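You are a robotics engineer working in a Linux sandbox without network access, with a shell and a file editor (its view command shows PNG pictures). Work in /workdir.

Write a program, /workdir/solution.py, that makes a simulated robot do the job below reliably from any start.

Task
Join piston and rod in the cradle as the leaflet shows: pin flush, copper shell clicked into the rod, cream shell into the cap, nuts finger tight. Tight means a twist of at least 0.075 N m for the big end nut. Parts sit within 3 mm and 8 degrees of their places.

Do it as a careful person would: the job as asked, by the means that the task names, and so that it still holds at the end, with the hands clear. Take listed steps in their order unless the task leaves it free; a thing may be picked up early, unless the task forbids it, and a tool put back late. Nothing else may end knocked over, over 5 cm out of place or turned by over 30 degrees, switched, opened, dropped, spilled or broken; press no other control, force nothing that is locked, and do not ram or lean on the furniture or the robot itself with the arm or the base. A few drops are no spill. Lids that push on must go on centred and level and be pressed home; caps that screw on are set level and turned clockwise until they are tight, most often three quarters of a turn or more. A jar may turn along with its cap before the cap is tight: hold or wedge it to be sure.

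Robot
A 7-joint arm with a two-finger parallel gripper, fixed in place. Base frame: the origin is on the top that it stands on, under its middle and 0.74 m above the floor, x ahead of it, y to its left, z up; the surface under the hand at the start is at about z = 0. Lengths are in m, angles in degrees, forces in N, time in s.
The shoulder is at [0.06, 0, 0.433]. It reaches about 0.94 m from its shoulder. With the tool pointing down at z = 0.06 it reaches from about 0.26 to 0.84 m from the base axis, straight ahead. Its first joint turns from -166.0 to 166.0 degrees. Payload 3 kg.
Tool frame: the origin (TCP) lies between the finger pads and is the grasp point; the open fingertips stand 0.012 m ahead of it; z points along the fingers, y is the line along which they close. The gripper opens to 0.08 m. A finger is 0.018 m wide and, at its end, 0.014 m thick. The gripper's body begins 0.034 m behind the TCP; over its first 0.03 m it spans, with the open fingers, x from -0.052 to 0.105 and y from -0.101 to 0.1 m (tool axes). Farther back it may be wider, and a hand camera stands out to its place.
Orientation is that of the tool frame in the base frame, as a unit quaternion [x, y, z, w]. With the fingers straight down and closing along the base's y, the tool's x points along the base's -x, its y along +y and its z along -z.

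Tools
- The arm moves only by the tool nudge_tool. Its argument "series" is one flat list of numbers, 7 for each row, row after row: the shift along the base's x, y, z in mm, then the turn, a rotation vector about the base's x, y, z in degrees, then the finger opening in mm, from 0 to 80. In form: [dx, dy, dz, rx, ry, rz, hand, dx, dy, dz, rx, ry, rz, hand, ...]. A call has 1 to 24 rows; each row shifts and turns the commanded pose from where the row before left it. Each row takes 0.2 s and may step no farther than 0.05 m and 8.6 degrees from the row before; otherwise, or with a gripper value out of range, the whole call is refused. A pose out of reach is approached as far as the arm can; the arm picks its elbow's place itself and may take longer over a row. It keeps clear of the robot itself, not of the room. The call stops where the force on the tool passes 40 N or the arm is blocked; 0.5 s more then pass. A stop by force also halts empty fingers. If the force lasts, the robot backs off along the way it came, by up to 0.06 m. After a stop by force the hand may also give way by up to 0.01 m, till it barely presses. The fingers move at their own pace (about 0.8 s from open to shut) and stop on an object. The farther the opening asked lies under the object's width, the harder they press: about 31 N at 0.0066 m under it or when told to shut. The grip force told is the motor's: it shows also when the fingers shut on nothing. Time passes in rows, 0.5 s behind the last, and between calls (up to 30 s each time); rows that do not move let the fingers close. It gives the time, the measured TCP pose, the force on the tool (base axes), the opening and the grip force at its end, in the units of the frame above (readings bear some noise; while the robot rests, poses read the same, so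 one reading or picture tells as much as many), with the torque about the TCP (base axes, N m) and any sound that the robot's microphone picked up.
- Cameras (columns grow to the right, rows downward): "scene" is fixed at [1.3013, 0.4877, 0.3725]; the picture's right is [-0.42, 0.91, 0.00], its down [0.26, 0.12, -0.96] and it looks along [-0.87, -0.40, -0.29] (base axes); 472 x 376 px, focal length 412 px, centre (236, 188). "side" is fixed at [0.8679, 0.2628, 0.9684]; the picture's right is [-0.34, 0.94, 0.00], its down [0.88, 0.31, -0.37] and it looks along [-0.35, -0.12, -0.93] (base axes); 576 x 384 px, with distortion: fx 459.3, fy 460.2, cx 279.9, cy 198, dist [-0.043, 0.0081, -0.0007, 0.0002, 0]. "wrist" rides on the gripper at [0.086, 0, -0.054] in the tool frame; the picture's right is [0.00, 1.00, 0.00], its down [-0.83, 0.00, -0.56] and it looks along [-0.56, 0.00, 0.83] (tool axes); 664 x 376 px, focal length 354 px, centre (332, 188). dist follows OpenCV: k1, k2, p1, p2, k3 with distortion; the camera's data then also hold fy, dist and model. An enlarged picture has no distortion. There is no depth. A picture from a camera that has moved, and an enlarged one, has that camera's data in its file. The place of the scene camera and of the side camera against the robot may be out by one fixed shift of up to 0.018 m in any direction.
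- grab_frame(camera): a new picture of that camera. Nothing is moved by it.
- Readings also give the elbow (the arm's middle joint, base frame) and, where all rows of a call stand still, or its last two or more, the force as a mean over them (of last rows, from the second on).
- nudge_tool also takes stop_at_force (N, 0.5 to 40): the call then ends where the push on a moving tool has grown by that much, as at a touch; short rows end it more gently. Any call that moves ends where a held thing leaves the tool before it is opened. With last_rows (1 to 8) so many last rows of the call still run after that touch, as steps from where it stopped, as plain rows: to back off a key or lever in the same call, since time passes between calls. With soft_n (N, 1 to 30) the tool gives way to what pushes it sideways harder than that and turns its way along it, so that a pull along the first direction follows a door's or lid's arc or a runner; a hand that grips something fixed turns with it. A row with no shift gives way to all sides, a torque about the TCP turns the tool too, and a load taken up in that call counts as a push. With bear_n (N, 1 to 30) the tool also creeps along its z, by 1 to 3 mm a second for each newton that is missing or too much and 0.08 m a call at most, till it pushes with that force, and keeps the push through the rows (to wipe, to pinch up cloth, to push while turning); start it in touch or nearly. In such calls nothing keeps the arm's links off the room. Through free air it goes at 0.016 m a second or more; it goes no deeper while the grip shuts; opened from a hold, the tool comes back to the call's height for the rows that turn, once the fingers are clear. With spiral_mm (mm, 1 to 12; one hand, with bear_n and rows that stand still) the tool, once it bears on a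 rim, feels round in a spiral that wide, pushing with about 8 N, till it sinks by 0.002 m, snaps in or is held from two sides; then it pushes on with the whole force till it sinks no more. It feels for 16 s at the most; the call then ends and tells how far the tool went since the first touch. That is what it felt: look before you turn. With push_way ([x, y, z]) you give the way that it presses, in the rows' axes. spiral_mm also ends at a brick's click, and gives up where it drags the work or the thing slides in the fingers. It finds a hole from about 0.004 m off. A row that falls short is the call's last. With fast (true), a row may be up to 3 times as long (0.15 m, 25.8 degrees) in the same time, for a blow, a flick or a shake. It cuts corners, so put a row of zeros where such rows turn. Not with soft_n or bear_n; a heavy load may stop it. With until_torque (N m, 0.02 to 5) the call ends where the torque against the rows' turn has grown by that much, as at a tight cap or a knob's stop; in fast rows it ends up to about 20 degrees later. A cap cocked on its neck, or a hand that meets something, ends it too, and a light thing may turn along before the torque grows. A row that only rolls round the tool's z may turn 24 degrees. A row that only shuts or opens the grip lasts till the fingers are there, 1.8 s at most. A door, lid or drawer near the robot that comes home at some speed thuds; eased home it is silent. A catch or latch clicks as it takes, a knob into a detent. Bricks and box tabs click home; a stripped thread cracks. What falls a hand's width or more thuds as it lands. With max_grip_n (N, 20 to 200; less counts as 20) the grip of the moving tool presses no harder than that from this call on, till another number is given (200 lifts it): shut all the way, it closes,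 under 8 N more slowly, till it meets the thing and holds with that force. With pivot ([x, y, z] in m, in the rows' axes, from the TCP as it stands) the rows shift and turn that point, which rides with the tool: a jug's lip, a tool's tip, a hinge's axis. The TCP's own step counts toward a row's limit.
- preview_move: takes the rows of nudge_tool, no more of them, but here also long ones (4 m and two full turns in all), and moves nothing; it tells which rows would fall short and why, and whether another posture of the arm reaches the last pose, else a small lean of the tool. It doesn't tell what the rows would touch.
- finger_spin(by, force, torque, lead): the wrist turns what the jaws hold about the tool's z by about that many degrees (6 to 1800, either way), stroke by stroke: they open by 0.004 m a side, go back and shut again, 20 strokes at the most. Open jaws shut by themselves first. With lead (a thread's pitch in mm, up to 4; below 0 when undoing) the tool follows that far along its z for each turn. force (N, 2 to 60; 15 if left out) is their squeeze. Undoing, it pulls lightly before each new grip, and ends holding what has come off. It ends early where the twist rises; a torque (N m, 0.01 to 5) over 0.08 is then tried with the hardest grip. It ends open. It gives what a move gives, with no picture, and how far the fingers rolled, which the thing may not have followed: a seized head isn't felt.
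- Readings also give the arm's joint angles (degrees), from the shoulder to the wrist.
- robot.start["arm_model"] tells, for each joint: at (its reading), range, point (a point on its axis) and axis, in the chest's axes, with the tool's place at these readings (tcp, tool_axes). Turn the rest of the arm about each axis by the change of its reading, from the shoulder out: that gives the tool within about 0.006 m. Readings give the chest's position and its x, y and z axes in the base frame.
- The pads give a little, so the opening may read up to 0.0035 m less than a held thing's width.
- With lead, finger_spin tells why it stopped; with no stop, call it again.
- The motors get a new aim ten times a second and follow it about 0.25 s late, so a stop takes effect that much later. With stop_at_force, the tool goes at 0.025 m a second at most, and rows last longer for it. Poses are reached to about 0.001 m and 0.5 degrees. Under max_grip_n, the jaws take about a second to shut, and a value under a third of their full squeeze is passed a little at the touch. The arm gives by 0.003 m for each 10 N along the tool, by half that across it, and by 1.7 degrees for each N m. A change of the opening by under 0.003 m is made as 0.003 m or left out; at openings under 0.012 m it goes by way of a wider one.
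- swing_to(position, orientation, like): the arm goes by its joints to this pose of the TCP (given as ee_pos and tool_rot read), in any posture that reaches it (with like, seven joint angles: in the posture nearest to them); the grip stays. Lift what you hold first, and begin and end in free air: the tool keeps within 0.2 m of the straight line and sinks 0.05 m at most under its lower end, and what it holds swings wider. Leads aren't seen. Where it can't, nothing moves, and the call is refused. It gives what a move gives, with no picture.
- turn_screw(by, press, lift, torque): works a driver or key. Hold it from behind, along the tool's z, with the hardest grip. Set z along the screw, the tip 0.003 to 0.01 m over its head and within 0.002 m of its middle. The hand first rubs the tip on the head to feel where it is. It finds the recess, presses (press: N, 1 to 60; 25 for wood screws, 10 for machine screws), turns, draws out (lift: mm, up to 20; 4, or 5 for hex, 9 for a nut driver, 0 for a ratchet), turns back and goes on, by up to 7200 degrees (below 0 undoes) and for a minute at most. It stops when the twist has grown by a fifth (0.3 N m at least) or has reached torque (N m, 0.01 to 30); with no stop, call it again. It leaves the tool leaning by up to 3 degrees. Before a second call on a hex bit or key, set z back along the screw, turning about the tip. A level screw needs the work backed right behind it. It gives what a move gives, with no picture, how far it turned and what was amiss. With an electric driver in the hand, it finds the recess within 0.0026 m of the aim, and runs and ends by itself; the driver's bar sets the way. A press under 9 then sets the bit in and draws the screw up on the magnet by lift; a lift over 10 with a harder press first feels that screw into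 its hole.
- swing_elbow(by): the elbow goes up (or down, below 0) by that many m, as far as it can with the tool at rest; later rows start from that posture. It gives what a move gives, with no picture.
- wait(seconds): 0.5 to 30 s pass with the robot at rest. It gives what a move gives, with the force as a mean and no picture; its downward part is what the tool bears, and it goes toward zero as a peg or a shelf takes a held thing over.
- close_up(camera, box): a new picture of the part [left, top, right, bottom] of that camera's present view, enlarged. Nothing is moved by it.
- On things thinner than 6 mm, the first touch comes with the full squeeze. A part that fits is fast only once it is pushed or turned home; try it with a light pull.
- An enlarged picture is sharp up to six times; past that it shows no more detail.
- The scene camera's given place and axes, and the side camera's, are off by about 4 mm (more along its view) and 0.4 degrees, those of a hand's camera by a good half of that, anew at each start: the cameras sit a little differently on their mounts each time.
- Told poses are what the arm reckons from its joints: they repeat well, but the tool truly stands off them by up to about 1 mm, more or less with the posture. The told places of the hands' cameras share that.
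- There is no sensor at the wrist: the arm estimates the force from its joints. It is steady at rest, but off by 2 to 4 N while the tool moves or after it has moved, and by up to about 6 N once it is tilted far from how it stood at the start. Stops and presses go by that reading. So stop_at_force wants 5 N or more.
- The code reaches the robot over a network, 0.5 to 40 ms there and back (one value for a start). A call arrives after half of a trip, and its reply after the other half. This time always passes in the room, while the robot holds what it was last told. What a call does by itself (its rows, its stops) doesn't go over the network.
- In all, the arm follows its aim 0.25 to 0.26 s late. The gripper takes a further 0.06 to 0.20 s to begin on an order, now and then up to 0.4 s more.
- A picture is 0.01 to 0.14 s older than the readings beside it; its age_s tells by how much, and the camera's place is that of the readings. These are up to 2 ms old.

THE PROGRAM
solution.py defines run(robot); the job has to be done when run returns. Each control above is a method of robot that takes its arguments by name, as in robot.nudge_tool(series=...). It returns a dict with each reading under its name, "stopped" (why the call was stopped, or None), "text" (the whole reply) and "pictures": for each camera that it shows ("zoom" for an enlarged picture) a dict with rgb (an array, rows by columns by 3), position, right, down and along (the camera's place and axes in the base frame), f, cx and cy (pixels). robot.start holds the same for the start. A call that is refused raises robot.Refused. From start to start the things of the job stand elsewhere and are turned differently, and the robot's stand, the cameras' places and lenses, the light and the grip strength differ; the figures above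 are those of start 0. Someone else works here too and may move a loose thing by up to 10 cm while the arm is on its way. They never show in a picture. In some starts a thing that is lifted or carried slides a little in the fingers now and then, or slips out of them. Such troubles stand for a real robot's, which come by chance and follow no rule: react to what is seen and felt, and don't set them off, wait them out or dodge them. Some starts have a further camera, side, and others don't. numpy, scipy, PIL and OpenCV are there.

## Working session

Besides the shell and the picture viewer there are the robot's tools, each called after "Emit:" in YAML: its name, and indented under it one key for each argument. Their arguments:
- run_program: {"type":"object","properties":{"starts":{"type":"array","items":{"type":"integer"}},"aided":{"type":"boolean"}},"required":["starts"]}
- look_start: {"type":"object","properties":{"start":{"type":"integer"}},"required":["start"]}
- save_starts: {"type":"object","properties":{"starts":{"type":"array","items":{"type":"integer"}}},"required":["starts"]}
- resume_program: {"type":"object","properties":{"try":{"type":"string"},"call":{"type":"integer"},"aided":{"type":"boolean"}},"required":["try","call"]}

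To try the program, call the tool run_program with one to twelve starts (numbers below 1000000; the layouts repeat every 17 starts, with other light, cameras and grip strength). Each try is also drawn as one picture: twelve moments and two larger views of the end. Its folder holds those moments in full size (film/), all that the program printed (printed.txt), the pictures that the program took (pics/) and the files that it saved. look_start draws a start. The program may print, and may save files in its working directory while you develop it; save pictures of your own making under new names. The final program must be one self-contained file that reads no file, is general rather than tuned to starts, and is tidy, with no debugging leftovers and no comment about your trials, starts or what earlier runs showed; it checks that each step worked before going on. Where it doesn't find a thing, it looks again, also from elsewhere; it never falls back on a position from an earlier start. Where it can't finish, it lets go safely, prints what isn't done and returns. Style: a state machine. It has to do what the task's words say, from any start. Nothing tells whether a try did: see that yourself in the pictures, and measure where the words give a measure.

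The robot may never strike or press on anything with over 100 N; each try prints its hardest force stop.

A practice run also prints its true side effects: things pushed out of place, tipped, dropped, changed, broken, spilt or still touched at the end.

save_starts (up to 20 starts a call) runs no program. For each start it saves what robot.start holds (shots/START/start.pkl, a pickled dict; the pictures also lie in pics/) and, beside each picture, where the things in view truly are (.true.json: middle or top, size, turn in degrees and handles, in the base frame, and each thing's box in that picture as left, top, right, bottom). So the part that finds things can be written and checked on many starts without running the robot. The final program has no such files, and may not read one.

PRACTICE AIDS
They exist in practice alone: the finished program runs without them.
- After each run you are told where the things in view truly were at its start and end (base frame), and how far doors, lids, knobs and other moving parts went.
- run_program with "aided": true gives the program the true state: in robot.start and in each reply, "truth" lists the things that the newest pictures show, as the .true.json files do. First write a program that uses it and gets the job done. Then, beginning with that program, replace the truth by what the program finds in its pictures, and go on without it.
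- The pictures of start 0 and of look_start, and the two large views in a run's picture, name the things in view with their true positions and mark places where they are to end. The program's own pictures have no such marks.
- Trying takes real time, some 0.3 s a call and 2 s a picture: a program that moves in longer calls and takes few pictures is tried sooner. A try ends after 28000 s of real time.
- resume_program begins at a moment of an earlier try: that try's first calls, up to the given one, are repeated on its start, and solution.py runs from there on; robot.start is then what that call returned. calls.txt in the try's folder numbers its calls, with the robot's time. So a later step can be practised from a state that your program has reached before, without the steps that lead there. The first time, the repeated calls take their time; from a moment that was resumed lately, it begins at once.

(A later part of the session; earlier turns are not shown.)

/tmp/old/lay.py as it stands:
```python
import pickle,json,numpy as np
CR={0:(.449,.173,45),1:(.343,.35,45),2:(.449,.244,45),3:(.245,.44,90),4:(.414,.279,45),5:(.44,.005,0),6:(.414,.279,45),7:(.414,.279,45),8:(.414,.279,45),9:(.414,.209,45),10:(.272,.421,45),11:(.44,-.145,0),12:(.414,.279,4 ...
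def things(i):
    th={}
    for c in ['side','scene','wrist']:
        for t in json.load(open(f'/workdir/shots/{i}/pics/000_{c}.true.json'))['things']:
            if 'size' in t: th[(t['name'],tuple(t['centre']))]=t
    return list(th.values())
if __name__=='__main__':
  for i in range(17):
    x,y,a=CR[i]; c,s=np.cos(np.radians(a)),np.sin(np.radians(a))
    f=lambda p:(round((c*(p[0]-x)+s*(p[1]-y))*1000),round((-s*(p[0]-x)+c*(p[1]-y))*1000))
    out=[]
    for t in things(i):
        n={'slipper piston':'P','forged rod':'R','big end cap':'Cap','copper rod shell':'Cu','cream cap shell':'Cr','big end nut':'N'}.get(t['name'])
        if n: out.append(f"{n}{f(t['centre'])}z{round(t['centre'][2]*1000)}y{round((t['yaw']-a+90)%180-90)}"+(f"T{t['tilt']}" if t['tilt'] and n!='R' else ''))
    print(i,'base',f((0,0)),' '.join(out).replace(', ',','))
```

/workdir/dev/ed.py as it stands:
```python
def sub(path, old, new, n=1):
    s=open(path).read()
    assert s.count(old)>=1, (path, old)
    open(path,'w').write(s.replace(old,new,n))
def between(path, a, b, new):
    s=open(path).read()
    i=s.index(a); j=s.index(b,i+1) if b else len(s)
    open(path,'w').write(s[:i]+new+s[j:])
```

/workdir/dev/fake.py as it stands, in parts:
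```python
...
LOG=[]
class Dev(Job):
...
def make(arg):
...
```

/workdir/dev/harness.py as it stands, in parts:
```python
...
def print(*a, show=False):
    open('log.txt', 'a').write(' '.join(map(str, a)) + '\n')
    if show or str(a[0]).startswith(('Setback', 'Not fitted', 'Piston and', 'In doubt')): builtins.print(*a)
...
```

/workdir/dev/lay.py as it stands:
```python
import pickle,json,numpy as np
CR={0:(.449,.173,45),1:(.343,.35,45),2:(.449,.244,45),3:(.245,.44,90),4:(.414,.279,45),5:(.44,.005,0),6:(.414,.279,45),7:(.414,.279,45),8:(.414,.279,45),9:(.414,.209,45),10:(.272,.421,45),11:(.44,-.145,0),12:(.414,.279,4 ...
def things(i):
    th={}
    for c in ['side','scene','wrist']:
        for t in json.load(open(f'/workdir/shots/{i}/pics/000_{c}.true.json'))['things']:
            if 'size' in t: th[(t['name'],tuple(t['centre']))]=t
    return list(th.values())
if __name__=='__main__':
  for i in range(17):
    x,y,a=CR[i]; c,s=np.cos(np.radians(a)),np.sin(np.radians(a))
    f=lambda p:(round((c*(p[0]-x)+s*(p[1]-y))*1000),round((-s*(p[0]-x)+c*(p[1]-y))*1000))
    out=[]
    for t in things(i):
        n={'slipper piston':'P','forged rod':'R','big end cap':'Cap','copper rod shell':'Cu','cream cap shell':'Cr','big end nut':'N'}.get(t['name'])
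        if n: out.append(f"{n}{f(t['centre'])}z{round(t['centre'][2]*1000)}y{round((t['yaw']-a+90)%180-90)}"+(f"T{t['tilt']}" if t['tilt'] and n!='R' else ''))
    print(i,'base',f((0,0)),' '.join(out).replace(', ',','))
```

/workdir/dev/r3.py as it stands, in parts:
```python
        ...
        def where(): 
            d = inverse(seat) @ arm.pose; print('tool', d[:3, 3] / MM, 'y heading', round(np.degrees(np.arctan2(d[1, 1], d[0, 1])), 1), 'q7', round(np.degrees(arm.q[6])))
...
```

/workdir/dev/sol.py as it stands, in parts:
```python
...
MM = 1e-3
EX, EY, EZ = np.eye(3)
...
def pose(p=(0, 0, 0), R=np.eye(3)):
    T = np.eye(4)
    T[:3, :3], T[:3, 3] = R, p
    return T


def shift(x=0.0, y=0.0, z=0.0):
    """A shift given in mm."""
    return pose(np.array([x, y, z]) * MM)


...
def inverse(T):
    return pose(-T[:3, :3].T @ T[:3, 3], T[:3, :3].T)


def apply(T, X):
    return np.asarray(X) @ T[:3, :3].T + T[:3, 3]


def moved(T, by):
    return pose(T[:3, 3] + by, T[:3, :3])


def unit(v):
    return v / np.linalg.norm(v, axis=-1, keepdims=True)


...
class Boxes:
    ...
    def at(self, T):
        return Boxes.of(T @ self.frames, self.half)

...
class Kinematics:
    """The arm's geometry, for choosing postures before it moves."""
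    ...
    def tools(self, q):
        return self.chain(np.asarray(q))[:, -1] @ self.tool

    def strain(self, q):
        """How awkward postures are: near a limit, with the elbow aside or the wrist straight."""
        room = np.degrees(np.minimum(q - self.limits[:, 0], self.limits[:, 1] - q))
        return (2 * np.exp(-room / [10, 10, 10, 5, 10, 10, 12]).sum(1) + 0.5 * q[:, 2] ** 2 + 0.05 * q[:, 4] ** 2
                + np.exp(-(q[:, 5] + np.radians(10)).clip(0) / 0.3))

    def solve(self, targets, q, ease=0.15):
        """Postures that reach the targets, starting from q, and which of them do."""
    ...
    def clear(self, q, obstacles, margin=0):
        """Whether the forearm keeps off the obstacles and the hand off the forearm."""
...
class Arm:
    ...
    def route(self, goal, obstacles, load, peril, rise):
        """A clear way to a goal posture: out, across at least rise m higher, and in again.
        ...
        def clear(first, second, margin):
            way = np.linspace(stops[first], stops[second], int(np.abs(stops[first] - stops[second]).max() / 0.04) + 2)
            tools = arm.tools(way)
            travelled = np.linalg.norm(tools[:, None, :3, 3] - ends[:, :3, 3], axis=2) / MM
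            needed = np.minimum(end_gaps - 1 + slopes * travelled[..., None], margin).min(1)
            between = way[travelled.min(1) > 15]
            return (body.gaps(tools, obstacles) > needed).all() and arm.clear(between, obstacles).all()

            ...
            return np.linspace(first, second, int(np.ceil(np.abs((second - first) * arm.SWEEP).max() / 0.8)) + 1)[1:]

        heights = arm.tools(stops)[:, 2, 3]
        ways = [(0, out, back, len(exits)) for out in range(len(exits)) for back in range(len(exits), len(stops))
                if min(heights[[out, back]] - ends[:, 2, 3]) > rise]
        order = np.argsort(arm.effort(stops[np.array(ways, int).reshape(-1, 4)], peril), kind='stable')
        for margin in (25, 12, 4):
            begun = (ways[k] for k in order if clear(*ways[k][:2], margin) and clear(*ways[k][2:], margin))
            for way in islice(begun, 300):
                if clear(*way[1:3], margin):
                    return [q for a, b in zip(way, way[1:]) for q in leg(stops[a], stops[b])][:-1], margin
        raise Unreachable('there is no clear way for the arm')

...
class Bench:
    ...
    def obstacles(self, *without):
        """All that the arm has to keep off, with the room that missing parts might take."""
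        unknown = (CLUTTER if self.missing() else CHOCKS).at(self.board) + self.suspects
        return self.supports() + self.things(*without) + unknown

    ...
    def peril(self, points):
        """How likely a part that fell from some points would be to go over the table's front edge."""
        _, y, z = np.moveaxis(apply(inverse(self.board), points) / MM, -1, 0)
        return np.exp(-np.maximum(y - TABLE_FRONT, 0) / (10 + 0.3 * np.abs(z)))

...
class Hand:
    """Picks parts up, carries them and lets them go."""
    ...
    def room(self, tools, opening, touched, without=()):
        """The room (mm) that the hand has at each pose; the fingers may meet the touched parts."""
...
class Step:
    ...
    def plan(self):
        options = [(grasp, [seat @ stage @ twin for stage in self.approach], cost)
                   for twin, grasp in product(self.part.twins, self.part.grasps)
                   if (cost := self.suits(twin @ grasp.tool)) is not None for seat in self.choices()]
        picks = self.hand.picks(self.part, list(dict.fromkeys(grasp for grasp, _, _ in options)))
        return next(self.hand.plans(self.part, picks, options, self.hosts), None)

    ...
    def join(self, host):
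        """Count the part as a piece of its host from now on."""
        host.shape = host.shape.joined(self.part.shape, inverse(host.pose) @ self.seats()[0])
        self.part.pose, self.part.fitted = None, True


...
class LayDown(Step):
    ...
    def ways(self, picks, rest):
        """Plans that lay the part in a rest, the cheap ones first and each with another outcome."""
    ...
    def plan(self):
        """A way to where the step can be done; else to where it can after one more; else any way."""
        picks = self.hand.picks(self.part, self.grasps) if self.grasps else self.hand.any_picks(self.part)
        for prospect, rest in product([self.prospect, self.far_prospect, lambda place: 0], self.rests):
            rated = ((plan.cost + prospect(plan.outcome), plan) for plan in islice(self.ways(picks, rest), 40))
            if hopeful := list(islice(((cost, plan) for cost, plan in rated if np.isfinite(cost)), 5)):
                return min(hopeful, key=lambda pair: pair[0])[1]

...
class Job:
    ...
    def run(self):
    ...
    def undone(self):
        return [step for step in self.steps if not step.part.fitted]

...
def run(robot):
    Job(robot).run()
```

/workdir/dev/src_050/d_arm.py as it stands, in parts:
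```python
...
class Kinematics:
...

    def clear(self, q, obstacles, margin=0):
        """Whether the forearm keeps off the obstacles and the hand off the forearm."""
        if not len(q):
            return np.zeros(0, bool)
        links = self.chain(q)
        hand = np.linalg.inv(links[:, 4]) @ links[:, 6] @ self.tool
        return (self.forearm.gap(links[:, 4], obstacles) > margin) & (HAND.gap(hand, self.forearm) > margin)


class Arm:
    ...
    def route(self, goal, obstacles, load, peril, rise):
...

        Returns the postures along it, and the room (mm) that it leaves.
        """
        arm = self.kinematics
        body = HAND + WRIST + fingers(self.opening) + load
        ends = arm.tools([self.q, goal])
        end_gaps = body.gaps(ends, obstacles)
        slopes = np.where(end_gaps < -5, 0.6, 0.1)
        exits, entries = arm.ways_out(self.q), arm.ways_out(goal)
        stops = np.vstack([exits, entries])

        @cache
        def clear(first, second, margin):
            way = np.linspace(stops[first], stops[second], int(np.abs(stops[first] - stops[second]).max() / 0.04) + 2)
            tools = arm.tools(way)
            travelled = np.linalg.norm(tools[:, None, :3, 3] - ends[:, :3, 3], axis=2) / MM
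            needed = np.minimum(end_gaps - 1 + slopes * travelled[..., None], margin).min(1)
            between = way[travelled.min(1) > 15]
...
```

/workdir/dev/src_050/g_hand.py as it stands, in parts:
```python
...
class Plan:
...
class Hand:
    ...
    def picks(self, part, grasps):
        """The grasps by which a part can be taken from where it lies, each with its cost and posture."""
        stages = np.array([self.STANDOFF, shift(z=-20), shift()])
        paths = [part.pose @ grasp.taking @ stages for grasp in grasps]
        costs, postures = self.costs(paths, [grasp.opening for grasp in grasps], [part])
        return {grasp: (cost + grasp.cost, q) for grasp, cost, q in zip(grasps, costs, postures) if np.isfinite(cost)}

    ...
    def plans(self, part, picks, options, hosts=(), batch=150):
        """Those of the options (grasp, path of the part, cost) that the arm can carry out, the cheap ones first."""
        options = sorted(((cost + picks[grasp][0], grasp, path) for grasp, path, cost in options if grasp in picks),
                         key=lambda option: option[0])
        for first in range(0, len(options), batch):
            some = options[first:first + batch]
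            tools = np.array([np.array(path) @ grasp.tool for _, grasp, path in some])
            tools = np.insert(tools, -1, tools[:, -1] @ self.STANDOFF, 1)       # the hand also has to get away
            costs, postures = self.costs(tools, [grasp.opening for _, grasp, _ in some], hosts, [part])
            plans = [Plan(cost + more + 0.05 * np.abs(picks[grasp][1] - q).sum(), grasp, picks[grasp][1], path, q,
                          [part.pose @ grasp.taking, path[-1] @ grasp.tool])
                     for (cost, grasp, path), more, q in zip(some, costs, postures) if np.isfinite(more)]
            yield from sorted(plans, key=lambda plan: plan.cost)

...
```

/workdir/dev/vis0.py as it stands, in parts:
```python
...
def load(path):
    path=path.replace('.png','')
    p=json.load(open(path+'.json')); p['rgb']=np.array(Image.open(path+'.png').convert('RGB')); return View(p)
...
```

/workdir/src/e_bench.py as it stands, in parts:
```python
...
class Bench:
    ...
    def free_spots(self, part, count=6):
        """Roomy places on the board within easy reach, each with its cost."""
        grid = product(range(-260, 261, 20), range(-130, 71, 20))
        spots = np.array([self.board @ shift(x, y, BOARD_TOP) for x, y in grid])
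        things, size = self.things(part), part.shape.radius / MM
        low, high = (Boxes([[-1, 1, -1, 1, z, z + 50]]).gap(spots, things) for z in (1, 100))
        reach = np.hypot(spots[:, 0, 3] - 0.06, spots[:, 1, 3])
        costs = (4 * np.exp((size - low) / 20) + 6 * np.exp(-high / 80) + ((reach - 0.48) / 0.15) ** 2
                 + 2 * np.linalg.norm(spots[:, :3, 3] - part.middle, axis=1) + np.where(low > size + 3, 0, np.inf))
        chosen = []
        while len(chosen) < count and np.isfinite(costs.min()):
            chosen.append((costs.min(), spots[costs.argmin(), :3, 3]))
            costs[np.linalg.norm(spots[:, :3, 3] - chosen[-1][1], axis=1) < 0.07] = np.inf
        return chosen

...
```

```bash
cd /workdir/dev && cat > t_rec.py <<'EOF'
"""record the carries of fake runs"""
from fake import *
import sol
REC=[]
_carry=Hand.carry
def carry(s,place,posture):
    b=s.bench
    REC.append(dict(layout=CUR,name=s.part.name,q=s.arm.q.copy(),goal=posture,obs=b.obstacles(s.part),load=s.part.shape.boxes.at(s.hold),opening=s.arm.opening,board=b.board,origin=s.origin@pose(s.part.shape.middle),place=place@pose(s.part.shape.middle),last=s.plan.path[-1]@pose(s.part.shape.middle),lay=s.plan.outcome is not None))
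    return _carry(s,place,posture)
Hand.carry=carry
for arg in sys.argv[2:]:
    CUR=int(arg.split(':')[0]); LOG.clear(); t=time.time(); job=make(arg)
    try: job.run()
    except Exception: LOG.append(traceback.format_exc())
    print(arg,'OK' if not job.undone() else 'FAIL',f'{time.time()-t:.0f}s swings {job.arm.robot.swings} |',' | '.join(LOG),flush=True)
pickle.dump(REC,open(sys.argv[1],'wb'))
EOF
export OMP_NUM_THREADS=1 OPENBLAS_NUM_THREADS=1
(timeout 1500 python t_rec.py /tmp/recA0.pkl 0 1 2 3 4 5 6 7 8 > /tmp/recA0.log 2>&1 &); timeout 1500 python t_rec.py /tmp/recA1.pkl 9 10 11 12 13 14 15 16 > /tmp/recA1.log 2>&1; sleep 45; cat /tmp/recA0.log /tmp/recA1.log
```

```text
0 OK 73s swings 304 | Sea:pis c2.6 8s | Sta:rod c3.7 | Ins:pin c3.4 | Lay:cop c3.6 | Cli:cop c2.1 | Lay:cre c2.8 | Cli:cre c0.8 | Lay:cap c5.1 | Fit:cap c2.0 | Lay:fir c3.6 | Run:fir c2.1 | Run:sec c2.1
1 OK 72s swings 322 | Sea:pis c2.8 | Sta:rod c4.0 | Ins:pin c4.4 | Lay:cop c4.3 | Cli:cop c2.2 | Lay:cre c4.7 | Cli:cre c0.4 | Lay:cap c8.9 | Fit:cap c1.7 | Lay:fir c5.1 | Run:fir c1.9 | Lay:sec c3.2 6s | Run:sec c1.9
2 OK 50s swings 257 | Sea:pis c3.0 | Sta:rod c3.9 | Ins:pin c3.8 | Cli:cop c2.1 | Cli:cre c0.7 | Lay:cap c6.1 | Fit:cap c2.0 | Run:fir c2.0 | Lay:sec c5.5 | Run:sec c1.9
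3 OK 87s swings 383 | Sea:pis c3.0 | Sta:rod c4.0 | Ins:pin c4.3 | Lay:cop c3.6 | Cli:cop c2.3 | Lay:cap c3.4 | Cli:cre c0.8 | Lay:cap c4.3 | Fit:cap c2.2 | Lay:fir c3.2 | Run:fir c2.3 | Lay:sec c3.5 9s | Lay:sec c5.2 | Run:sec c2.3
4 OK 53s swings 270 | Sea:pis c3.2 | Sta:rod c3.9 | Ins:pin c3.8 | Cli:cop c2.1 | Lay:cap c3.8 | Cli:cre c0.8 | Lay:cap c7.7 | Fit:cap c1.9 | Run:fir c1.9 | Run:sec c2.1
5 OK 56s swings 337 | Sea:pis c3.4 | Sta:rod c4.0 | Ins:pin c3.3 | Lay:cop c4.9 | Cli:cop c2.3 | Lay:cre c4.0 | Cli:cre c1.7 | Lay:cap c5.7 | Fit:cap c1.5 | Run:fir c4.8 | Run:sec c2.5
6 OK 66s swings 328 | Sea:pis c2.4 | Sta:rod c3.9 | Ins:pin c4.6 | Cli:cop c2.1 | Lay:cre c4.1 9s | Cli:cre c1.0 11s | Lay:cap c7.2 7s | Fit:cap c1.9 | Run:fir c2.0 | Run:sec c2.0
7 OK 51s swings 291 | Sea:pis c2.8 | Sta:rod c3.8 | Ins:pin c3.9 | Lay:cop c3.9 | Cli:cop c2.0 | Cli:cre c2.2 | Lay:cap c6.3 | Fit:cap c1.9 | Run:fir c2.2 | Run:sec c4.3
9 OK 61s swings 287 | Sea:pis c2.4 | Sta:rod c3.7 | Ins:pin c3.5 | Lay:cop c3.9 | Cli:cop c2.2 | Lay:cre c3.2 | Cli:cre c0.6 | Lay:cap c5.2 | Fit:cap c1.7 | Run:fir c3.6 | Lay:sec c3.0 | Run:sec c2.1
10 OK 64s swings 287 | Lay:pis c4.4 | Sea:pis c2.4 | Sta:rod c4.8 | Lay:pin c6.0 7s | Ins:pin c0.8 | Cli:cop c2.1 | Cli:cre c0.8 | Lay:cap c8.5 | Fit:cap c2.2 | Run:fir c2.1 | Run:sec c1.9
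11 OK 52s swings 270 | Sea:pis c3.0 | Sta:rod c3.7 | Ins:pin c3.7 | Cli:cop c2.3 | Cli:cre c0.8 | Lay:cap c6.5 | Fit:cap c1.6 | Run:fir c2.4 | Lay:sec c2.8 | Run:sec c2.1
12 OK 61s swings 285 | Sea:pis c5.2 | Sta:rod c3.8 | Ins:pin c3.8 | Cli:cop c3.6 | Cli:cre c0.8 | Lay:cap c3.9 | Fit:cap c1.9 | Lay:fir c4.1 | Run:fir c2.0 | Lay:sec c5.6 | Run:sec c2.0
13 OK 94s swings 363 | Sea:pis c2.2 | Sta:rod c4.1 | Ins:pin c3.6 | Lay:cop c2.8 | Cli:cop c2.3 | Lay:cre c3.2 | Cli:cre c0.8 | Lay:cap c3.4 10s | Lay:cap c5.4 | Fit:cap c2.2 | Run:fir c2.1 | Lay:sec c3.0 | Run:sec c2.1
14 OK 55s swings 294 | Sea:pis c2.5 | Sta:rod c4.0 | Ins:pin c4.5 | Lay:cop c4.7 | Cli:cop c2.0 | Lay:cap c5.3 | Cli:cre c0.9 | Lay:cap c6.9 | Fit:cap c2.0 | Run:fir c2.0 | Lay:sec c4.3 | Run:sec c2.1
15 OK 60s swings 289 | Sea:pis c2.7 | Lay:rod c7.7 | Sta:rod c3.2 | Ins:pin c3.0 | Cli:cop c2.3 | Lay:cap c3.9 | Cli:cre c0.7 | Lay:cap c6.3 | Fit:cap c1.9 | Run:fir c2.0 | Run:sec c2.1
16 OK 53s swings 285 | Sea:pis c3.1 | Sta:rod c3.9 | Ins:pin c3.1 | Lay:cop c3.6 | Cli:cop c2.2 | Cli:cre c0.7 | Lay:cap c6.3 | Fit:cap c1.7 | Lay:fir c3.6 | Run:fir c2.1 | Run:sec c2.3
```

```bash
cd /workdir && n=$(grep -n "finds no way" runs/051_start11/log.txt | head -1 | cut -d: -f1); sed -n "$((n-8)),$((n+8))p" runs/051_start11/log.txt | cut -c1-400; for s in 2 9; do echo == $s; grep -n -B3 "did not get" runs/051_start$s/log.txt | cut -c1-300; done
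```

```text
  measure copper shell [247, 250] 0.92/454 [158.21 -30.37  22.66] up [-0.  0.  1.] moved [ 0.06 -0.11  0.22]
  leaflet fit 253 0.67/81 [ 10. 274.] -4.6
  leaflet fit 253 0.65/75 [ 13. 274.] -4.6
  leaflet fit 253 0.63/71 [ 16. 274.] -4.6
  leaflet fit 253 0.60/67 [ -1. 275.] -4.6
  leaflet fit 253 0.60/66 [ -6. 275.] -4.6
  leaflet fit 253 0.61/68 [  4. 275.] -4.6
  track copper shell [257] 0.98/220 moved [ 0.52  0.1  -0.26] [-0.09  0.   -0.03] sway [0. 0. 0.]
Setback: the arm finds no way to its goal.
push copper shell 0.63 0.1
  cradle fit 270 0.95/241 [0.68 0.02]
  cradle fit 270 0.95/241 [0.68 0.02]
== saved 270 t 422.1 real 577 cpu 115
  track rod [272, 275] 0.67/209 moved [-0.05  0.05  0.03] [-0.13 -0.04  0.02] sway [-0.16  0.09  0.35]
  track copper shell [278, 281] 0.95/552 moved [-0.01 -0.01  0.  ] [-0.  0. -0.] sway [ 0.    0.24 -0.01]
  track copper shell [278, 281] 0.95/552 moved [-0. -0. -0.] [0. 0. 0.] sway [-0.    0.24 -0.01]
  redness 0.81
== 2
266-  measure copper shell [770, 773] 0.97/470 [48.23  8.26 35.02] up [ 0. -0. -1.] moved [-0.05  0.26 -0.17]
267-plan LayDown copper shell cost 9.1 w43 skew (0, 0, 0) tilt -36 > 49 [  21.   54.   18.   92.  -21.   73. -176.] [-11.  36.   1. 134.  44.  55.   9.]
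268-  track copper shell [776] 0.96/247 moved [ 0.15  0.2  -0.09] [-0.11  0.06  0.06] sway [ 0. -0. -0.]
269:Setback: the fingers did not get the copper shell.
== 9
194-  measure copper shell [493, 498] 0.94/547 [122.73 -39.58  22.66] up [ 0. -0.  1.] moved [-0.47  0.24  0.03]
195-plan LayDown copper shell cost 6.1 w43 skew [-10   0   0] tilt 16 > 12 [ 27.  41.   0. 113.  15.  39. -15.] [27. 48.  0. 99. -1. 45. -2.]
196-  track copper shell [502] 0.95/264 moved [-0.19 -0.18 -0.34] [ 0.1  -0.07  0.07] sway [-0. -0.  0.]
197:Setback: the fingers did not get the copper shell.
--
206-  measure copper shell [521, 525] 0.91/496 [128.86 -20.54  22.92] up [-0.   -0.05  1.  ] moved [-9.16 17.78  0.26]
207-plan LayDown copper shell cost 6.3 w43 skew (0, 0, 0) tilt -7 > -6 [  10.   41.   19.  119.  -20.   29. -164.] [  21.   45.    5.  105.   -2.   35. -154.]
208-  track copper shell [530] 0.94/263 moved [ 0.33  0.03 -0.03] [-0.02  0.14  0.01] sway [0. 0. 0.]
209:Setback: the fingers did not get the copper shell.
```

```bash
cd /workdir/dev && sleep 30; cat /tmp/recA0.log | tail -1; cat > t_peril.py <<'EOF'
from fake import *
import sol
REC=sum((pickle.load(open(f,'rb')) for f in sys.argv[2:]),[])
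jobs={}
def risk(b,kin,qs):
    way=np.vstack([np.linspace(a,c,12)[:-1] for a,c in zip(qs,qs[1:])]+[qs[-1:]])
    P=kin.tools(way)[:,:3,3]; ds=np.linalg.norm(np.diff(P,axis=0),axis=1)
    p=b.peril((P[1:]+P[:-1])/2)
    return (ds*p).sum(), ds.sum(), (p*ds).sum()/ds.sum(), (apply(inverse(b.board),P)/MM)
exec(sys.argv[1])
rows=[]; t=time.time()
for r in REC:
    if r['layout'] not in jobs: jobs[r['layout']]=make(str(r['layout']))
    job=jobs[r['layout']]; a=job.arm; b=job.bench
    a.q=r['q']; a.opening=r['opening']
    try: qs,m=a.route(r['goal'],r['obs'],r['load'],b.peril,-1)
    except Unreachable: print('none',r['layout'],r['name']); continue
    qs=[a.q,*qs,r['goal']]
    I,L,mean,P=risk(b,a.kinematics,qs)
    rows.append((I,L,mean,m,r['layout'],r['name'],r['lay'],P[0].round(),P[-1].round(),P[:,1].min().round(),P[:,2].max().round(),len(qs)))
A=np.array([r[:4] for r in rows])
print(len(rows),'sum I',A[:,0].sum().round(3),'len',A[:,1].sum().round(1),'mean peril',A[:,2].mean().round(4),'margins',Counter(A[:,3]),f'{time.time()-t:.0f}s')
if 'LIST' in globals():
    for r in sorted(rows,key=lambda r:-r[0])[:LIST]: print(np.round(r[:4],3),*r[4:])
    for key in sorted({(r[5][-5:],r[6]) for r in rows}):
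        B=np.array([r[:3] for r in rows if (r[5][-5:],r[6])==key]); print(key,len(B),B[:,0].sum().round(3),B[:,2].mean().round(3))
    print('lay spots y',sorted(int((inverse(r['board'])@r['last'])[1,3]/MM) for r in REC if r['lay']))
EOF
python t_peril.py LIST=25 /tmp/recA0.pkl /tmp/recA1.pkl
```

```text
8 OK 85s swings 332 | Sea:pis c3.2 | Cle:cop c9.1 skew 18s | Cle:sec c5.9 skew 7s | Sta:rod c3.9 | Ins:pin c3.6 | Cli:cop c3.1 | Lay:cap c5.1 | Cli:cre c1.0 | Lay:cap c7.2 | Fit:cap c1.9 | Lay:fir c3.3 | Run:fir c2.0 | Run:sec c5.0
none 3 copper shell
193 sum I 4.277 len 61.2 mean peril 0.0579 margins Counter({np.float64(25.0): 189, np.float64(12.0): 2, np.float64(4.0): 2}) 108s
[ 0.18  0.56  0.33 25.  ] 2 cap False [-179. -127.   67.] [  4.  22. 249.] -231.0 299.0 5
[ 0.15  0.53  0.28 25.  ] 7 cap False [-179. -127.   67.] [  4.  22. 249.] -217.0 299.0 5
[ 0.15  0.53  0.28 25.  ] 12 cap False [-179. -127.   67.] [  4.  22. 249.] -217.0 299.0 5
[ 0.15  0.52  0.28 25.  ] 8 cap False [-179. -127.   67.] [  4.  22. 249.] -217.0 299.0 5
[ 0.15  0.52  0.28 25.  ] 4 cap False [-179. -127.   67.] [  4.  22. 249.] -217.0 299.0 5
[ 0.15  0.52  0.28 25.  ] 6 cap False [-179. -127.   67.] [  4.  22. 249.] -216.0 299.0 5
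[ 0.1   0.66  0.15 25.  ] 3 cap False [-180. -127.   67.] [  4.  22. 249.] -169.0 299.0 5
[ 0.09  0.48  0.19 25.  ] 7 first nut False [ -49. -204.   63.] [ -0.  51. 246.] -204.0 296.0 5
[ 0.08  0.6   0.14 25.  ] 0 cap False [-179. -127.   67.] [  4.  22. 249.] -159.0 299.0 5
[ 0.08  0.43  0.19 25.  ] 13 cream shell False [-180.  -70.   67.] [ 131. -163.   78.] -197.0 128.0 5
[ 0.07  0.44  0.17 25.  ] 12 copper shell False [ -42. -144.   67.] [  0.  17. 212.] -194.0 293.0 5
[ 0.07  0.47  0.14 25.  ] 5 copper shell True [-132. -214.   53.] [184.   4.  81.] -214.0 172.0 4
[ 0.06  0.86  0.07 25.  ] 7 cream shell False [131.  90.  67.] [ -10. -126.   78.] -126.0 306.0 5
[ 0.06  0.44  0.13 25.  ] 9 rod False [-196. -100.   69.] [  5. -15. 183.] -189.0 233.0 5
[ 0.06  0.42  0.13 25.  ] 3 cream shell False [ 159. -104.   67.] [-180. -130.   78.] -174.0 128.0 4
[ 0.05  0.37  0.14 25.  ] 8 cream shell False [ 140. -109.   67.] [-180. -130.   78.] -181.0 128.0 3
[ 0.05  0.59  0.09 25.  ] 15 rod True [-189. -102.   65.] [ 201. -132.   66.] -132.0 267.0 4
[ 0.05  0.34  0.15 25.  ] 0 second nut False [  80. -202.   62.] [ -0.  -7. 253.] -202.0 255.0 3
[ 0.05  0.43  0.12 25.  ] 11 rod False [-196. -100.   68.] [  5. -15. 183.] -181.0 233.0 5
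[ 0.05  0.59  0.08 25.  ] 3 first nut True [135.  26.  67.] [-179. -132.   65.] -166.0 215.0 4
[ 0.05  0.45  0.11 25.  ] 7 second nut False [ 284. -199.   63.] [  0.  -7. 253.] -199.0 255.0 4
[ 0.04  0.37  0.12 25.  ] 13 cap True [ 131. -164.   79.] [-180.  -70.   76.] -164.0 126.0 4
[ 0.04  0.41  0.11 25.  ] 11 first nut False [  13. -191.   62.] [  0.  51. 246.] -191.0 296.0 4
[ 0.04  0.51  0.09 25.  ] 15 second nut False [ 308. -204.   63.] [  0.  -7. 253.] -204.0 258.0 3
[ 0.04  0.42  0.1  25.  ] 13 second nut False [-180. -130.   74.] [  0.  -7. 253.] -131.0 303.0 4
('cap', False) 17 1.235 0.135
('cap', True) 23 0.275 0.054
('d nut', False) 17 0.445 0.071
('d nut', True) 10 0.072 0.047
('iston', False) 17 0.108 0.025
('iston', True) 1 0.0 0.001
('pin', False) 17 0.04 0.006
('pin', True) 1 0.003 0.012
('rod', False) 17 0.632 0.091
('rod', True) 1 0.052 0.088
('shell', False) 34 0.844 0.064
('shell', True) 15 0.215 0.049
('t nut', False) 17 0.289 0.042
('t nut', True) 6 0.067 0.024
lay spots y [-130, -130, -130, -130, -130, -130, -130, -130, -130, -130, -130, -130, -130, -130, -129, -129, -129, -129, -129, -129, -129, -109, -90, -90, -70, -70, -70, -70, -70, -70, -70, -70, -69, -50, -50, -50, -49, -49, -30, -29, -29, -29, -10, 9, 9, 9, 10, 29, 30, 30, 30, 30, 49, 49, 49, 50, 69, 70]
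```

```bash
cd /workdir/dev && cat > v_peril.py <<'EOF'
def variant(W,side):
    def effort(self, ways, peril):
        effort = np.linalg.norm(np.diff(ways, axis=1) * self.SWEEP, axis=2).sum(1)
        if peril and len(ways):
            q = np.linspace(ways[:, :-1], ways[:, 1:], 4)
            places = np.array([self.tools(some.reshape(-1, 7))[:, :3, 3] for some in q]).reshape(*q.shape[:3], 3)
            stretches = np.linalg.norm(np.diff(places, axis=0), axis=3)
            effort += W * (stretches * peril((places[1:] + places[:-1]) / 2)).sum((0, 2))
        return effort
    def ways_out(self, q):
        tool = self.tools([q])[0]
        outward = unit((tool[:3, 3] - self.points[0]) * [1, 1, 0])
        asides = [out * outward for out in (0, 45, 90, 160, -80)]
        targets = [moved(tool @ shift(z=-back), (up * EZ + aside) * MM)
                   for back, up, aside in product((0, 50), (0, 50, 100, 160, 230, 320), asides)][1:]
        targets += [moved(tool, (up * EZ + s * np.cross(EZ, outward)) * MM) for up in (0, 50, 100, 160) for s in side]
        postures, reached = self.solve(targets, [q] * len(targets), ease=0.03)
        raised = [q - np.radians([0, shoulder, 0, elbow, 0, 0, 0])
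                  for shoulder, elbow in product((10, 25, 45), (0, 15, 35))]
        return np.vstack([q, postures[reached], np.clip(raised, *self.limits.T)])
    Kinematics.effort=effort; Kinematics.ways_out=ways_out
EOF
export OMP_NUM_THREADS=1 OPENBLAS_NUM_THREADS=1
(python t_peril.py "exec(open('v_peril.py').read());variant(40,())" /tmp/recA0.pkl /tmp/recA1.pkl > /tmp/p1.log 2>&1; python t_peril.py "exec(open('v_peril.py').read());variant(12,(70,-70,140,-140))" /tmp/recA0.pkl /tmp/recA1.pkl > /tmp/p3.log 2>&1 ) &
python t_peril.py "exec(open('v_peril.py').read());variant(40,(70,-70,140,-140));LIST=14" /tmp/recA0.pkl /tmp/recA1.pkl > /tmp/p2.log 2>&1; wait; cat /tmp/p1.log /tmp/p3.log /tmp/p2.log
```

```text
194 sum I 3.915 len 62.5 mean peril 0.0518 margins Counter({np.float64(25.0): 190, np.float64(12.0): 2, np.float64(4.0): 2}) 102s
none 3 copper shell
none 13 cap
192 sum I 4.054 len 62.6 mean peril 0.0543 margins Counter({np.float64(25.0): 190, np.float64(12.0): 2}) 128s
none 3 copper shell
none 13 pin
none 13 cap
191 sum I 3.423 len 64.3 mean peril 0.0447 margins Counter({np.float64(25.0): 189, np.float64(12.0): 2}) 148s
[ 0.15  0.53  0.28 25.  ] 7 cap False [-179. -127.   67.] [  4.  22. 249.] -217.0 299.0 5
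[ 0.15  0.53  0.28 25.  ] 12 cap False [-179. -127.   67.] [  4.  22. 249.] -217.0 299.0 5
[ 0.15  0.52  0.28 25.  ] 8 cap False [-179. -127.   67.] [  4.  22. 249.] -217.0 299.0 5
[ 0.15  0.52  0.28 25.  ] 4 cap False [-179. -127.   67.] [  4.  22. 249.] -217.0 299.0 5
[ 0.15  0.52  0.28 25.  ] 6 cap False [-179. -127.   67.] [  4.  22. 249.] -216.0 299.0 5
[ 0.1   0.66  0.15 25.  ] 3 cap False [-180. -127.   67.] [  4.  22. 249.] -169.0 299.0 5
[ 0.09  0.6   0.15 25.  ] 2 cap False [-179. -127.   67.] [  4.  22. 249.] -162.0 299.0 5
[ 0.08  0.6   0.14 25.  ] 0 cap False [-179. -127.   67.] [  4.  22. 249.] -159.0 299.0 5
[ 0.07  0.9   0.07 25.  ] 7 cream shell False [131.  90.  67.] [ -10. -126.   78.] -191.0 262.0 6
[ 0.06  0.46  0.13 25.  ] 7 first nut False [ -49. -204.   63.] [ -0.  51. 246.] -204.0 247.0 4
[ 0.06  0.42  0.14 25.  ] 12 copper shell False [ -42. -144.   67.] [  0.  17. 212.] -163.0 293.0 5
[ 0.05  0.51  0.1  25.  ] 13 cream shell False [-180.  -70.   67.] [ 131. -163.   78.] -178.0 128.0 5
[ 0.05  0.43  0.12 25.  ] 11 rod False [-196. -100.   68.] [  5. -15. 183.] -181.0 233.0 5
[ 0.05  0.48  0.1  25.  ] 8 cream shell False [ 140. -109.   67.] [-180. -130.   78.] -181.0 128.0 4
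('cap', False) 16 1.057 0.121
('cap', True) 23 0.229 0.04
('d nut', False) 17 0.308 0.043
('d nut', True) 10 0.049 0.024
('iston', False) 17 0.102 0.022
('iston', True) 1 0.0 0.001
('pin', False) 16 0.009 0.003
('pin', True) 1 0.003 0.012
('rod', False) 17 0.548 0.08
('rod', True) 1 0.04 0.056
('shell', False) 34 0.657 0.048
('shell', True) 15 0.152 0.038
('t nut', False) 17 0.219 0.033
('t nut', True) 6 0.051 0.017
lay spots y [-130, -130, -130, -130, -130, -130, -130, -130, -130, -130, -130, -130, -130, -130, -129, -129, -129, -129, -129, -129, -129, -109, -90, -90, -70, -70, -70, -70, -70, -70, -70, -70, -69, -50, -50, -50, -49, -49, -30, -29, -29, -29, -10, 9, 9, 9, 10, 29, 30, 30, 30, 30, 49, 49, 49, 50, 69, 70]
```

```bash
cd /workdir/dev && cp -r ../src src_051 && python - <<'EOF'
from ed import *
between('../src/d_arm.py','    def ways_out(self, q):','    def clear(self, q, obstacles','''    def ways_out(self, q, sidesteps):
        """A posture, and others that draw its tool back, lift it, or move it from the shoulder or to the side."""
        tool = self.tools([q])[0]
        outward = unit((tool[:3, 3] - self.points[0]) * [1, 1, 0])
        steps = [*product((0, 50), (0, 50, 100, 160, 230, 320), (0, 45, 90, 160, -80), [0]),
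                 *product([0], (0, 50, 100, 160), [0], sidesteps)][1:]
        targets = [moved(tool @ shift(z=-back), (up * EZ + out * outward + aside * np.cross(EZ, outward)) * MM)
                   for back, up, out, aside in steps]
        postures, reached = self.solve(targets, [q] * len(targets), ease=0.03)
        raised = [q - np.radians([0, shoulder, 0, elbow, 0, 0, 0])
                  for shoulder, elbow in product((10, 25, 45), (0, 15, 35))]
        return np.vstack([q, postures[reached], np.clip(raised, *self.limits.T)])

    def exposure(self, ways, peril):
        """The length of the tool's way through each series of postures, weighted by a load's peril along it."""
        if not (peril and len(ways)):
            return np.zeros(len(ways))
        q = np.linspace(ways[:, :-1], ways[:, 1:], 4)
        places = np.array([self.tools(some.reshape(-1, 7))[:, :3, 3] for some in q]).reshape(*q.shape[:3], 3)
        return (np.linalg.norm(np.diff(places, axis=0), axis=3) * peril((places[1:] + places[:-1]) / 2)).sum((0, 2))

    def effort(self, ways, peril):
        """What it costs to go through each series of postures."""
        return np.linalg.norm(np.diff(ways, axis=1) * self.SWEEP, axis=2).sum(1) + 40 * self.exposure(ways, peril)

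''')
sub('../src/d_arm.py','''        exits, entries = arm.ways_out(self.q), arm.ways_out(goal)
''','''        exits, entries = (arm.ways_out(q, (-130, -70, 70, 130) if peril else ()) for q in (self.q, goal))
''')
sub('../src/g_hand.py','''            plans = [Plan(cost + more + 0.05 * np.abs(picks[grasp][1] - q).sum(), grasp, picks[grasp][1], path, q,
                          [part.pose @ grasp.taking, path[-1] @ grasp.tool])
                     for (cost, grasp, path), more, q in zip(some, costs, postures) if np.isfinite(more)]
''','''            ways = np.stack([[picks[grasp][1] for _, grasp, _ in some], postures], 1)
            costs += 0.05 * np.abs(ways[:, 1] - ways[:, 0]).sum(1)
            costs += 25 * self.arm.kinematics.exposure(ways, self.bench.peril)
            plans = [Plan(cost + more, grasp, first, path, last, [part.pose @ grasp.taking, path[-1] @ grasp.tool])
                     for (cost, grasp, path), more, (first, last) in zip(some, costs, ways) if np.isfinite(more)]
''')
sub('../src/e_bench.py','''        """Roomy places on the board within easy reach, each with its cost."""''','''        """Roomy places on the board, within easy reach and away from the table's edge, each with its cost."""''')
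sub('../src/e_bench.py','''                 + 2 * np.linalg.norm(spots[:, :3, 3] - part.middle, axis=1) + np.where(low > size + 3, 0, np.inf))
''','''                 + 2 * np.linalg.norm(spots[:, :3, 3] - part.middle, axis=1) + np.where(low > size + 3, 0, np.inf)
                 + 20 * self.peril(spots[:, :3, 3] + 0.1 * EZ))
''')
EOF
cd /workdir && ./build.sh && awk 'length>120' solution.py; cd dev
export OMP_NUM_THREADS=1 OPENBLAS_NUM_THREADS=1
(timeout 1500 python t_rec.py /tmp/recB0.pkl 0 1 2 3 4 5 6 7 8 > /tmp/recB0.log 2>&1 ) & timeout 1500 python t_rec.py /tmp/recB1.pkl 9 10 11 12 13 14 15 16 > /tmp/recB1.log 2>&1; wait; cat /tmp/recB0.log /tmp/recB1.log; python t_peril.py LIST=16 /tmp/recB0.pkl /tmp/recB1.pkl
```

```text
Still running in the background as job /tmp/bash_jobs.1000/f25a2bdcaf28 (pid 12716).
```

```bash
cat /tmp/bash_jobs.1000/f25a2bdcaf28/stdout /tmp/bash_jobs.1000/f25a2bdcaf28/stderr
```

```text
0 OK 74s swings 319 | Sea:pis c2.6 8s | Sta:rod c4.3 | Ins:pin c3.4 | Lay:cop c3.6 | Cli:cop c2.2 | Lay:cre c2.8 | Cli:cre c0.9 | Lay:cap c6.1 | Fit:cap c1.2 | Lay:fir c3.7 | Run:fir c2.2 | Run:sec c3.1
1 OK 71s swings 326 | Sea:pis c2.8 | Sta:rod c4.7 | Ins:pin c4.4 | Lay:cop c5.9 | Cli:cop c2.2 | Lay:cre c5.7 | Cli:cre c0.4 | Lay:cap c9.3 | Fit:cap c1.8 | Lay:fir c5.2 | Run:fir c2.0 | Lay:sec c3.4 6s | Run:sec c2.1
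2 OK 51s swings 266 | Sea:pis c3.0 | Sta:rod c4.4 | Ins:pin c3.8 | Cli:cop c2.1 | Cli:cre c0.9 | Lay:cap c7.2 | Fit:cap c2.0 | Run:fir c2.1 | Lay:sec c5.6 | Run:sec c2.1
3 OK 100s swings 379 | Sea:pis c3.0 | Sta:rod c4.5 | Ins:pin c4.3 | Lay:cop c4.4 | Cli:cop c2.5 | Lay:cap c4.9 | Cli:cre c1.1 | Lay:cap c7.8 | Fit:cap c2.3 | Lay:fir c3.3 | Run:fir c2.0 | Lay:sec c4.6 9s | Lay:sec c9.3 | Run:sec c2.1
4 OK 47s swings 262 | Sea:pis c3.3 | Sta:rod c4.6 | Ins:pin c3.8 | Cli:cop c2.3 | Lay:cap c4.5 | Cli:cre c1.3 | Lay:cap c8.8 | Fit:cap c1.4 | Run:fir c2.0 | Run:sec c2.8
5 OK 67s swings 360 | Sea:pis c3.4 | Sta:rod c4.3 | Ins:pin c3.3 | Lay:cop c5.8 | Cli:cop c2.4 | Lay:cre c4.5 | Cli:cre c1.8 | Lay:cap c6.0 | Fit:cap c1.9 | Run:fir c4.9 | Run:sec c3.1
6 OK 90s swings 337 | Sea:pis c2.5 | Sta:rod c4.5 | Ins:pin c4.6 | Cli:cop c2.7 | Lay:cre c5.7 8s | Cli:cre c1.1 8s | Lay:cap c8.7 7s | Fit:cap c1.9 | Run:fir c2.1 | Run:sec c2.1
7 OK 58s swings 303 | Sea:pis c2.8 | Sta:rod c4.5 | Ins:pin c3.9 | Lay:cop c4.2 | Cli:cop c2.1 | Cli:cre c2.2 | Lay:cap c6.8 | Fit:cap c1.2 | Run:fir c2.7 | Run:sec c5.7
8 OK 113s swings 365 | Sea:pis c3.2 | Cle:cop c9.1 skew 16s | Cle:sec c6.6 skew | Sta:rod c4.5 | Ins:pin c3.6 | Cli:cop c3.1 | Lay:cap c6.3 | Cli:cre c1.1 | Lay:cap c9.1 | Fit:cap c2.1 | Lay:fir c4.0 | Run:fir c3.0 | Run:sec c2.1
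9 OK 62s swings 301 | Sea:pis c2.7 | Sta:rod c4.4 | Ins:pin c3.5 | Lay:cop c4.9 | Cli:cop c2.3 | Lay:cre c3.4 | Cli:cre c0.7 | Lay:cap c5.6 | Fit:cap c1.8 | Run:fir c3.7 | Lay:sec c3.1 | Run:sec c2.3
10 OK 71s swings 335 | Lay:pis c4.4 | Sea:pis c2.4 | Sta:rod c5.4 | Lay:pin c5.5 6s | Ins:pin c1.9 | Cli:cop c2.6 | Cli:cre c0.8 | Lay:cap c8.5 | Fit:cap c2.2 | Run:fir c2.4 | Run:sec c2.2
11 OK 54s swings 276 | Sea:pis c3.0 | Sta:rod c4.3 | Ins:pin c3.7 | Cli:cop c2.4 | Cli:cre c1.0 | Lay:cap c6.4 | Fit:cap c2.1 | Run:fir c2.9 | Lay:sec c2.9 6s | Run:sec c2.3
12 OK 56s swings 306 | Sea:pis c5.2 | Sta:rod c4.5 | Ins:pin c3.8 | Cli:cop c3.8 | Cli:cre c1.7 | Lay:cap c5.5 | Fit:cap c1.2 | Lay:fir c4.1 | Run:fir c2.0 | Lay:sec c5.7 | Run:sec c2.1
13 OK 99s swings 383 | Sea:pis c2.2 | Sta:rod c4.1 | Ins:pin c3.6 | Lay:cop c3.1 | Cli:cop c2.4 | Lay:cre c3.6 | Cli:cre c1.3 | Lay:cap c4.0 9s | Lay:cap c6.4 | Fit:cap c2.4 | Run:fir c2.3 | Lay:sec c3.9 | Run:sec c2.4
14 OK 63s swings 331 | Sea:pis c2.5 | Sta:rod c4.7 | Ins:pin c4.5 | Lay:cop c5.1 | Cli:cop c2.1 | Lay:cap c5.5 | Cli:cre c0.9 | Lay:cap c7.3 | Fit:cap c2.0 | Run:fir c2.7 | Lay:sec c5.3 | Run:sec c2.1
15 OK 55s swings 301 | Sea:pis c2.7 | Lay:rod c9.6 | Sta:rod c3.3 | Ins:pin c3.0 | Cli:cop c2.6 | Lay:cap c4.1 | Cli:cre c0.8 | Lay:cap c6.8 | Fit:cap c2.0 | Run:fir c2.1 | Run:sec c3.3
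16 OK 59s swings 297 | Sea:pis c3.1 | Sta:rod c4.9 | Ins:pin c3.1 | Lay:cop c3.7 | Cli:cop c2.3 | Cli:cre c0.8 | Lay:cap c6.8 | Fit:cap c1.8 | Lay:fir c3.7 | Run:fir c2.2 | Run:sec c2.7
none 3 copper shell
none 3 cap
none 6 cap
none 8 cream shell
none 8 cap
none 13 pin
none 13 cap
187 sum I 2.226 len 64.2 mean peril 0.0299 margins Counter({np.float64(25.0): 183, np.float64(12.0): 3, np.float64(4.0): 1}) 202s
[ 0.07  0.9   0.07 25.  ] 7 cream shell False [131.  90.  67.] [ -10. -126.   78.] -191.0 262.0 6
[ 0.06  0.46  0.13 25.  ] 7 first nut False [ -49. -204.   63.] [ -0.  51. 246.] -204.0 247.0 4
[ 0.06  0.42  0.14 25.  ] 12 copper shell False [ -42. -144.   67.] [  0.  17. 212.] -163.0 293.0 5
[ 0.06  0.61  0.09 25.  ] 13 cap True [ 131. -164.   79.] [-180.  -30.   76.] -165.0 129.0 5
[ 0.05  0.43  0.12 25.  ] 11 rod False [-196. -100.   68.] [  5. -15. 183.] -181.0 233.0 5
[ 0.05  0.37  0.13 25.  ] 10 first nut False [  26. -145.   75.] [  0.  51. 246.] -147.0 296.0 5
[ 0.04  0.45  0.1  25.  ] 3 cream shell False [ 159. -104.   67.] [-180.  -50.   78.] -179.0 128.0 5
[ 0.04  0.48  0.09 25.  ] 3 cap True [ 142. -193.   69.] [-180.  -50.   76.] -193.0 126.0 4
[ 0.04  0.69  0.06 25.  ] 12 cap True [ -85. -224.   55.] [178.  36.  67.] -224.0 214.0 5
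[ 0.04  0.4   0.11 25.  ] 9 rod False [-196. -100.   69.] [  5. -15. 183.] -161.0 233.0 5
[ 0.04  0.45  0.1  25.  ] 6 rod False [-196. -100.   68.] [  5. -15. 183.] -174.0 245.0 5
[ 0.04  0.64  0.07 25.  ] 5 copper shell True [-130. -211.   56.] [180.  19.  80.] -211.0 180.0 5
[ 0.04  0.54  0.08 25.  ] 14 copper shell True [ -63. -200.   58.] [162.  15.  68.] -200.0 108.0 5
[ 0.04  0.7   0.06 25.  ] 15 rod True [-189. -102.   65.] [ 201. -132.   66.] -132.0 267.0 4
[ 0.04  0.36  0.11 25.  ] 4 cream shell False [ -85. -157.   67.] [180. -90.  78.] -182.0 128.0 4
[ 0.04  0.4   0.1  25.  ] 2 rod False [-196. -100.   68.] [  5. -15. 183.] -156.0 233.0 5
('cap', False) 13 0.081 0.013
('cap', True) 23 0.236 0.025
('d nut', False) 17 0.245 0.034
('d nut', True) 10 0.043 0.014
('iston', False) 17 0.106 0.023
('iston', True) 1 0.0 0.001
('pin', False) 16 0.011 0.002
('pin', True) 1 0.004 0.006
('rod', False) 17 0.531 0.075
('rod', True) 1 0.04 0.057
('shell', False) 33 0.532 0.041
('shell', True) 15 0.151 0.027
('t nut', False) 17 0.236 0.035
('t nut', True) 6 0.008 0.005
lay spots y [-130, -129, -90, -90, -89, -89, -70, -70, -70, -69, -50, -50, -50, -50, -50, -50, -50, -49, -30, -30, -30, -30, -30, -30, -10, -10, 9, 10, 10, 10, 10, 10, 10, 29, 29, 30, 30, 30, 30, 30, 30, 30, 30, 49, 49, 49, 49, 49, 49, 49, 50, 50, 50, 69, 69, 69, 69, 70]
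```

```bash
cd /workdir/dev && python - <<'EOF'
from ed import *
sub('../src/d_arm.py','''            for way in islice(begun, 300):
                if clear(*way[1:3], margin):
''','''            for rank, way in enumerate(begun):
                if rank % (rank // 100 + 1) == 0 and clear(*way[1:3], margin):      # dear ways are only sampled
''')
sub('t_rec.py','''from fake import *
import sol
''','''import os, sys, importlib.util
if os.environ.get('SOL'):
    spec=importlib.util.spec_from_file_location('sol',os.environ['SOL']); m=importlib.util.module_from_spec(spec); sys.modules['sol']=m; spec.loader.exec_module(m)
from fake import *
import sol
_fetch=Dev.fetch
def fetch(s):
    p=s.plan; part=s.task.part; k=s.arm.kinematics
    r=[s.hand.room(p.tools[0],p.grasp.opening,[part])[0], s.hand.room(p.tools[1],p.grasp.opening,s.task.hosts,[part])[0]]
    LOG.append(f'[r{r[0]:.0f},{r[1]:.0f} s{k.strain(np.array([p.pick_posture,p.place_posture])).max():.1f}]')
    return _fetch(s)
Dev.fetch=fetch
''')
EOF
cat src_051/*.py > /tmp/sol_old.py
cd /workdir && ./build.sh && awk 'length>120' solution.py; cd dev
export OMP_NUM_THREADS=1 OPENBLAS_NUM_THREADS=1
(SOL=/tmp/sol_old.py python t_rec.py /tmp/recA.pkl $(seq 0 16) > /tmp/recA.log 2>&1 ) & python t_rec.py /tmp/recC.pkl $(seq 0 16) > /tmp/recC.log 2>&1; wait; python t_peril.py LIST=6 /tmp/recC.pkl > /tmp/pC.log
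```

```text
Still running in the background as job /tmp/bash_jobs.1000/6fafd56a9c45 (pid 12962).
```

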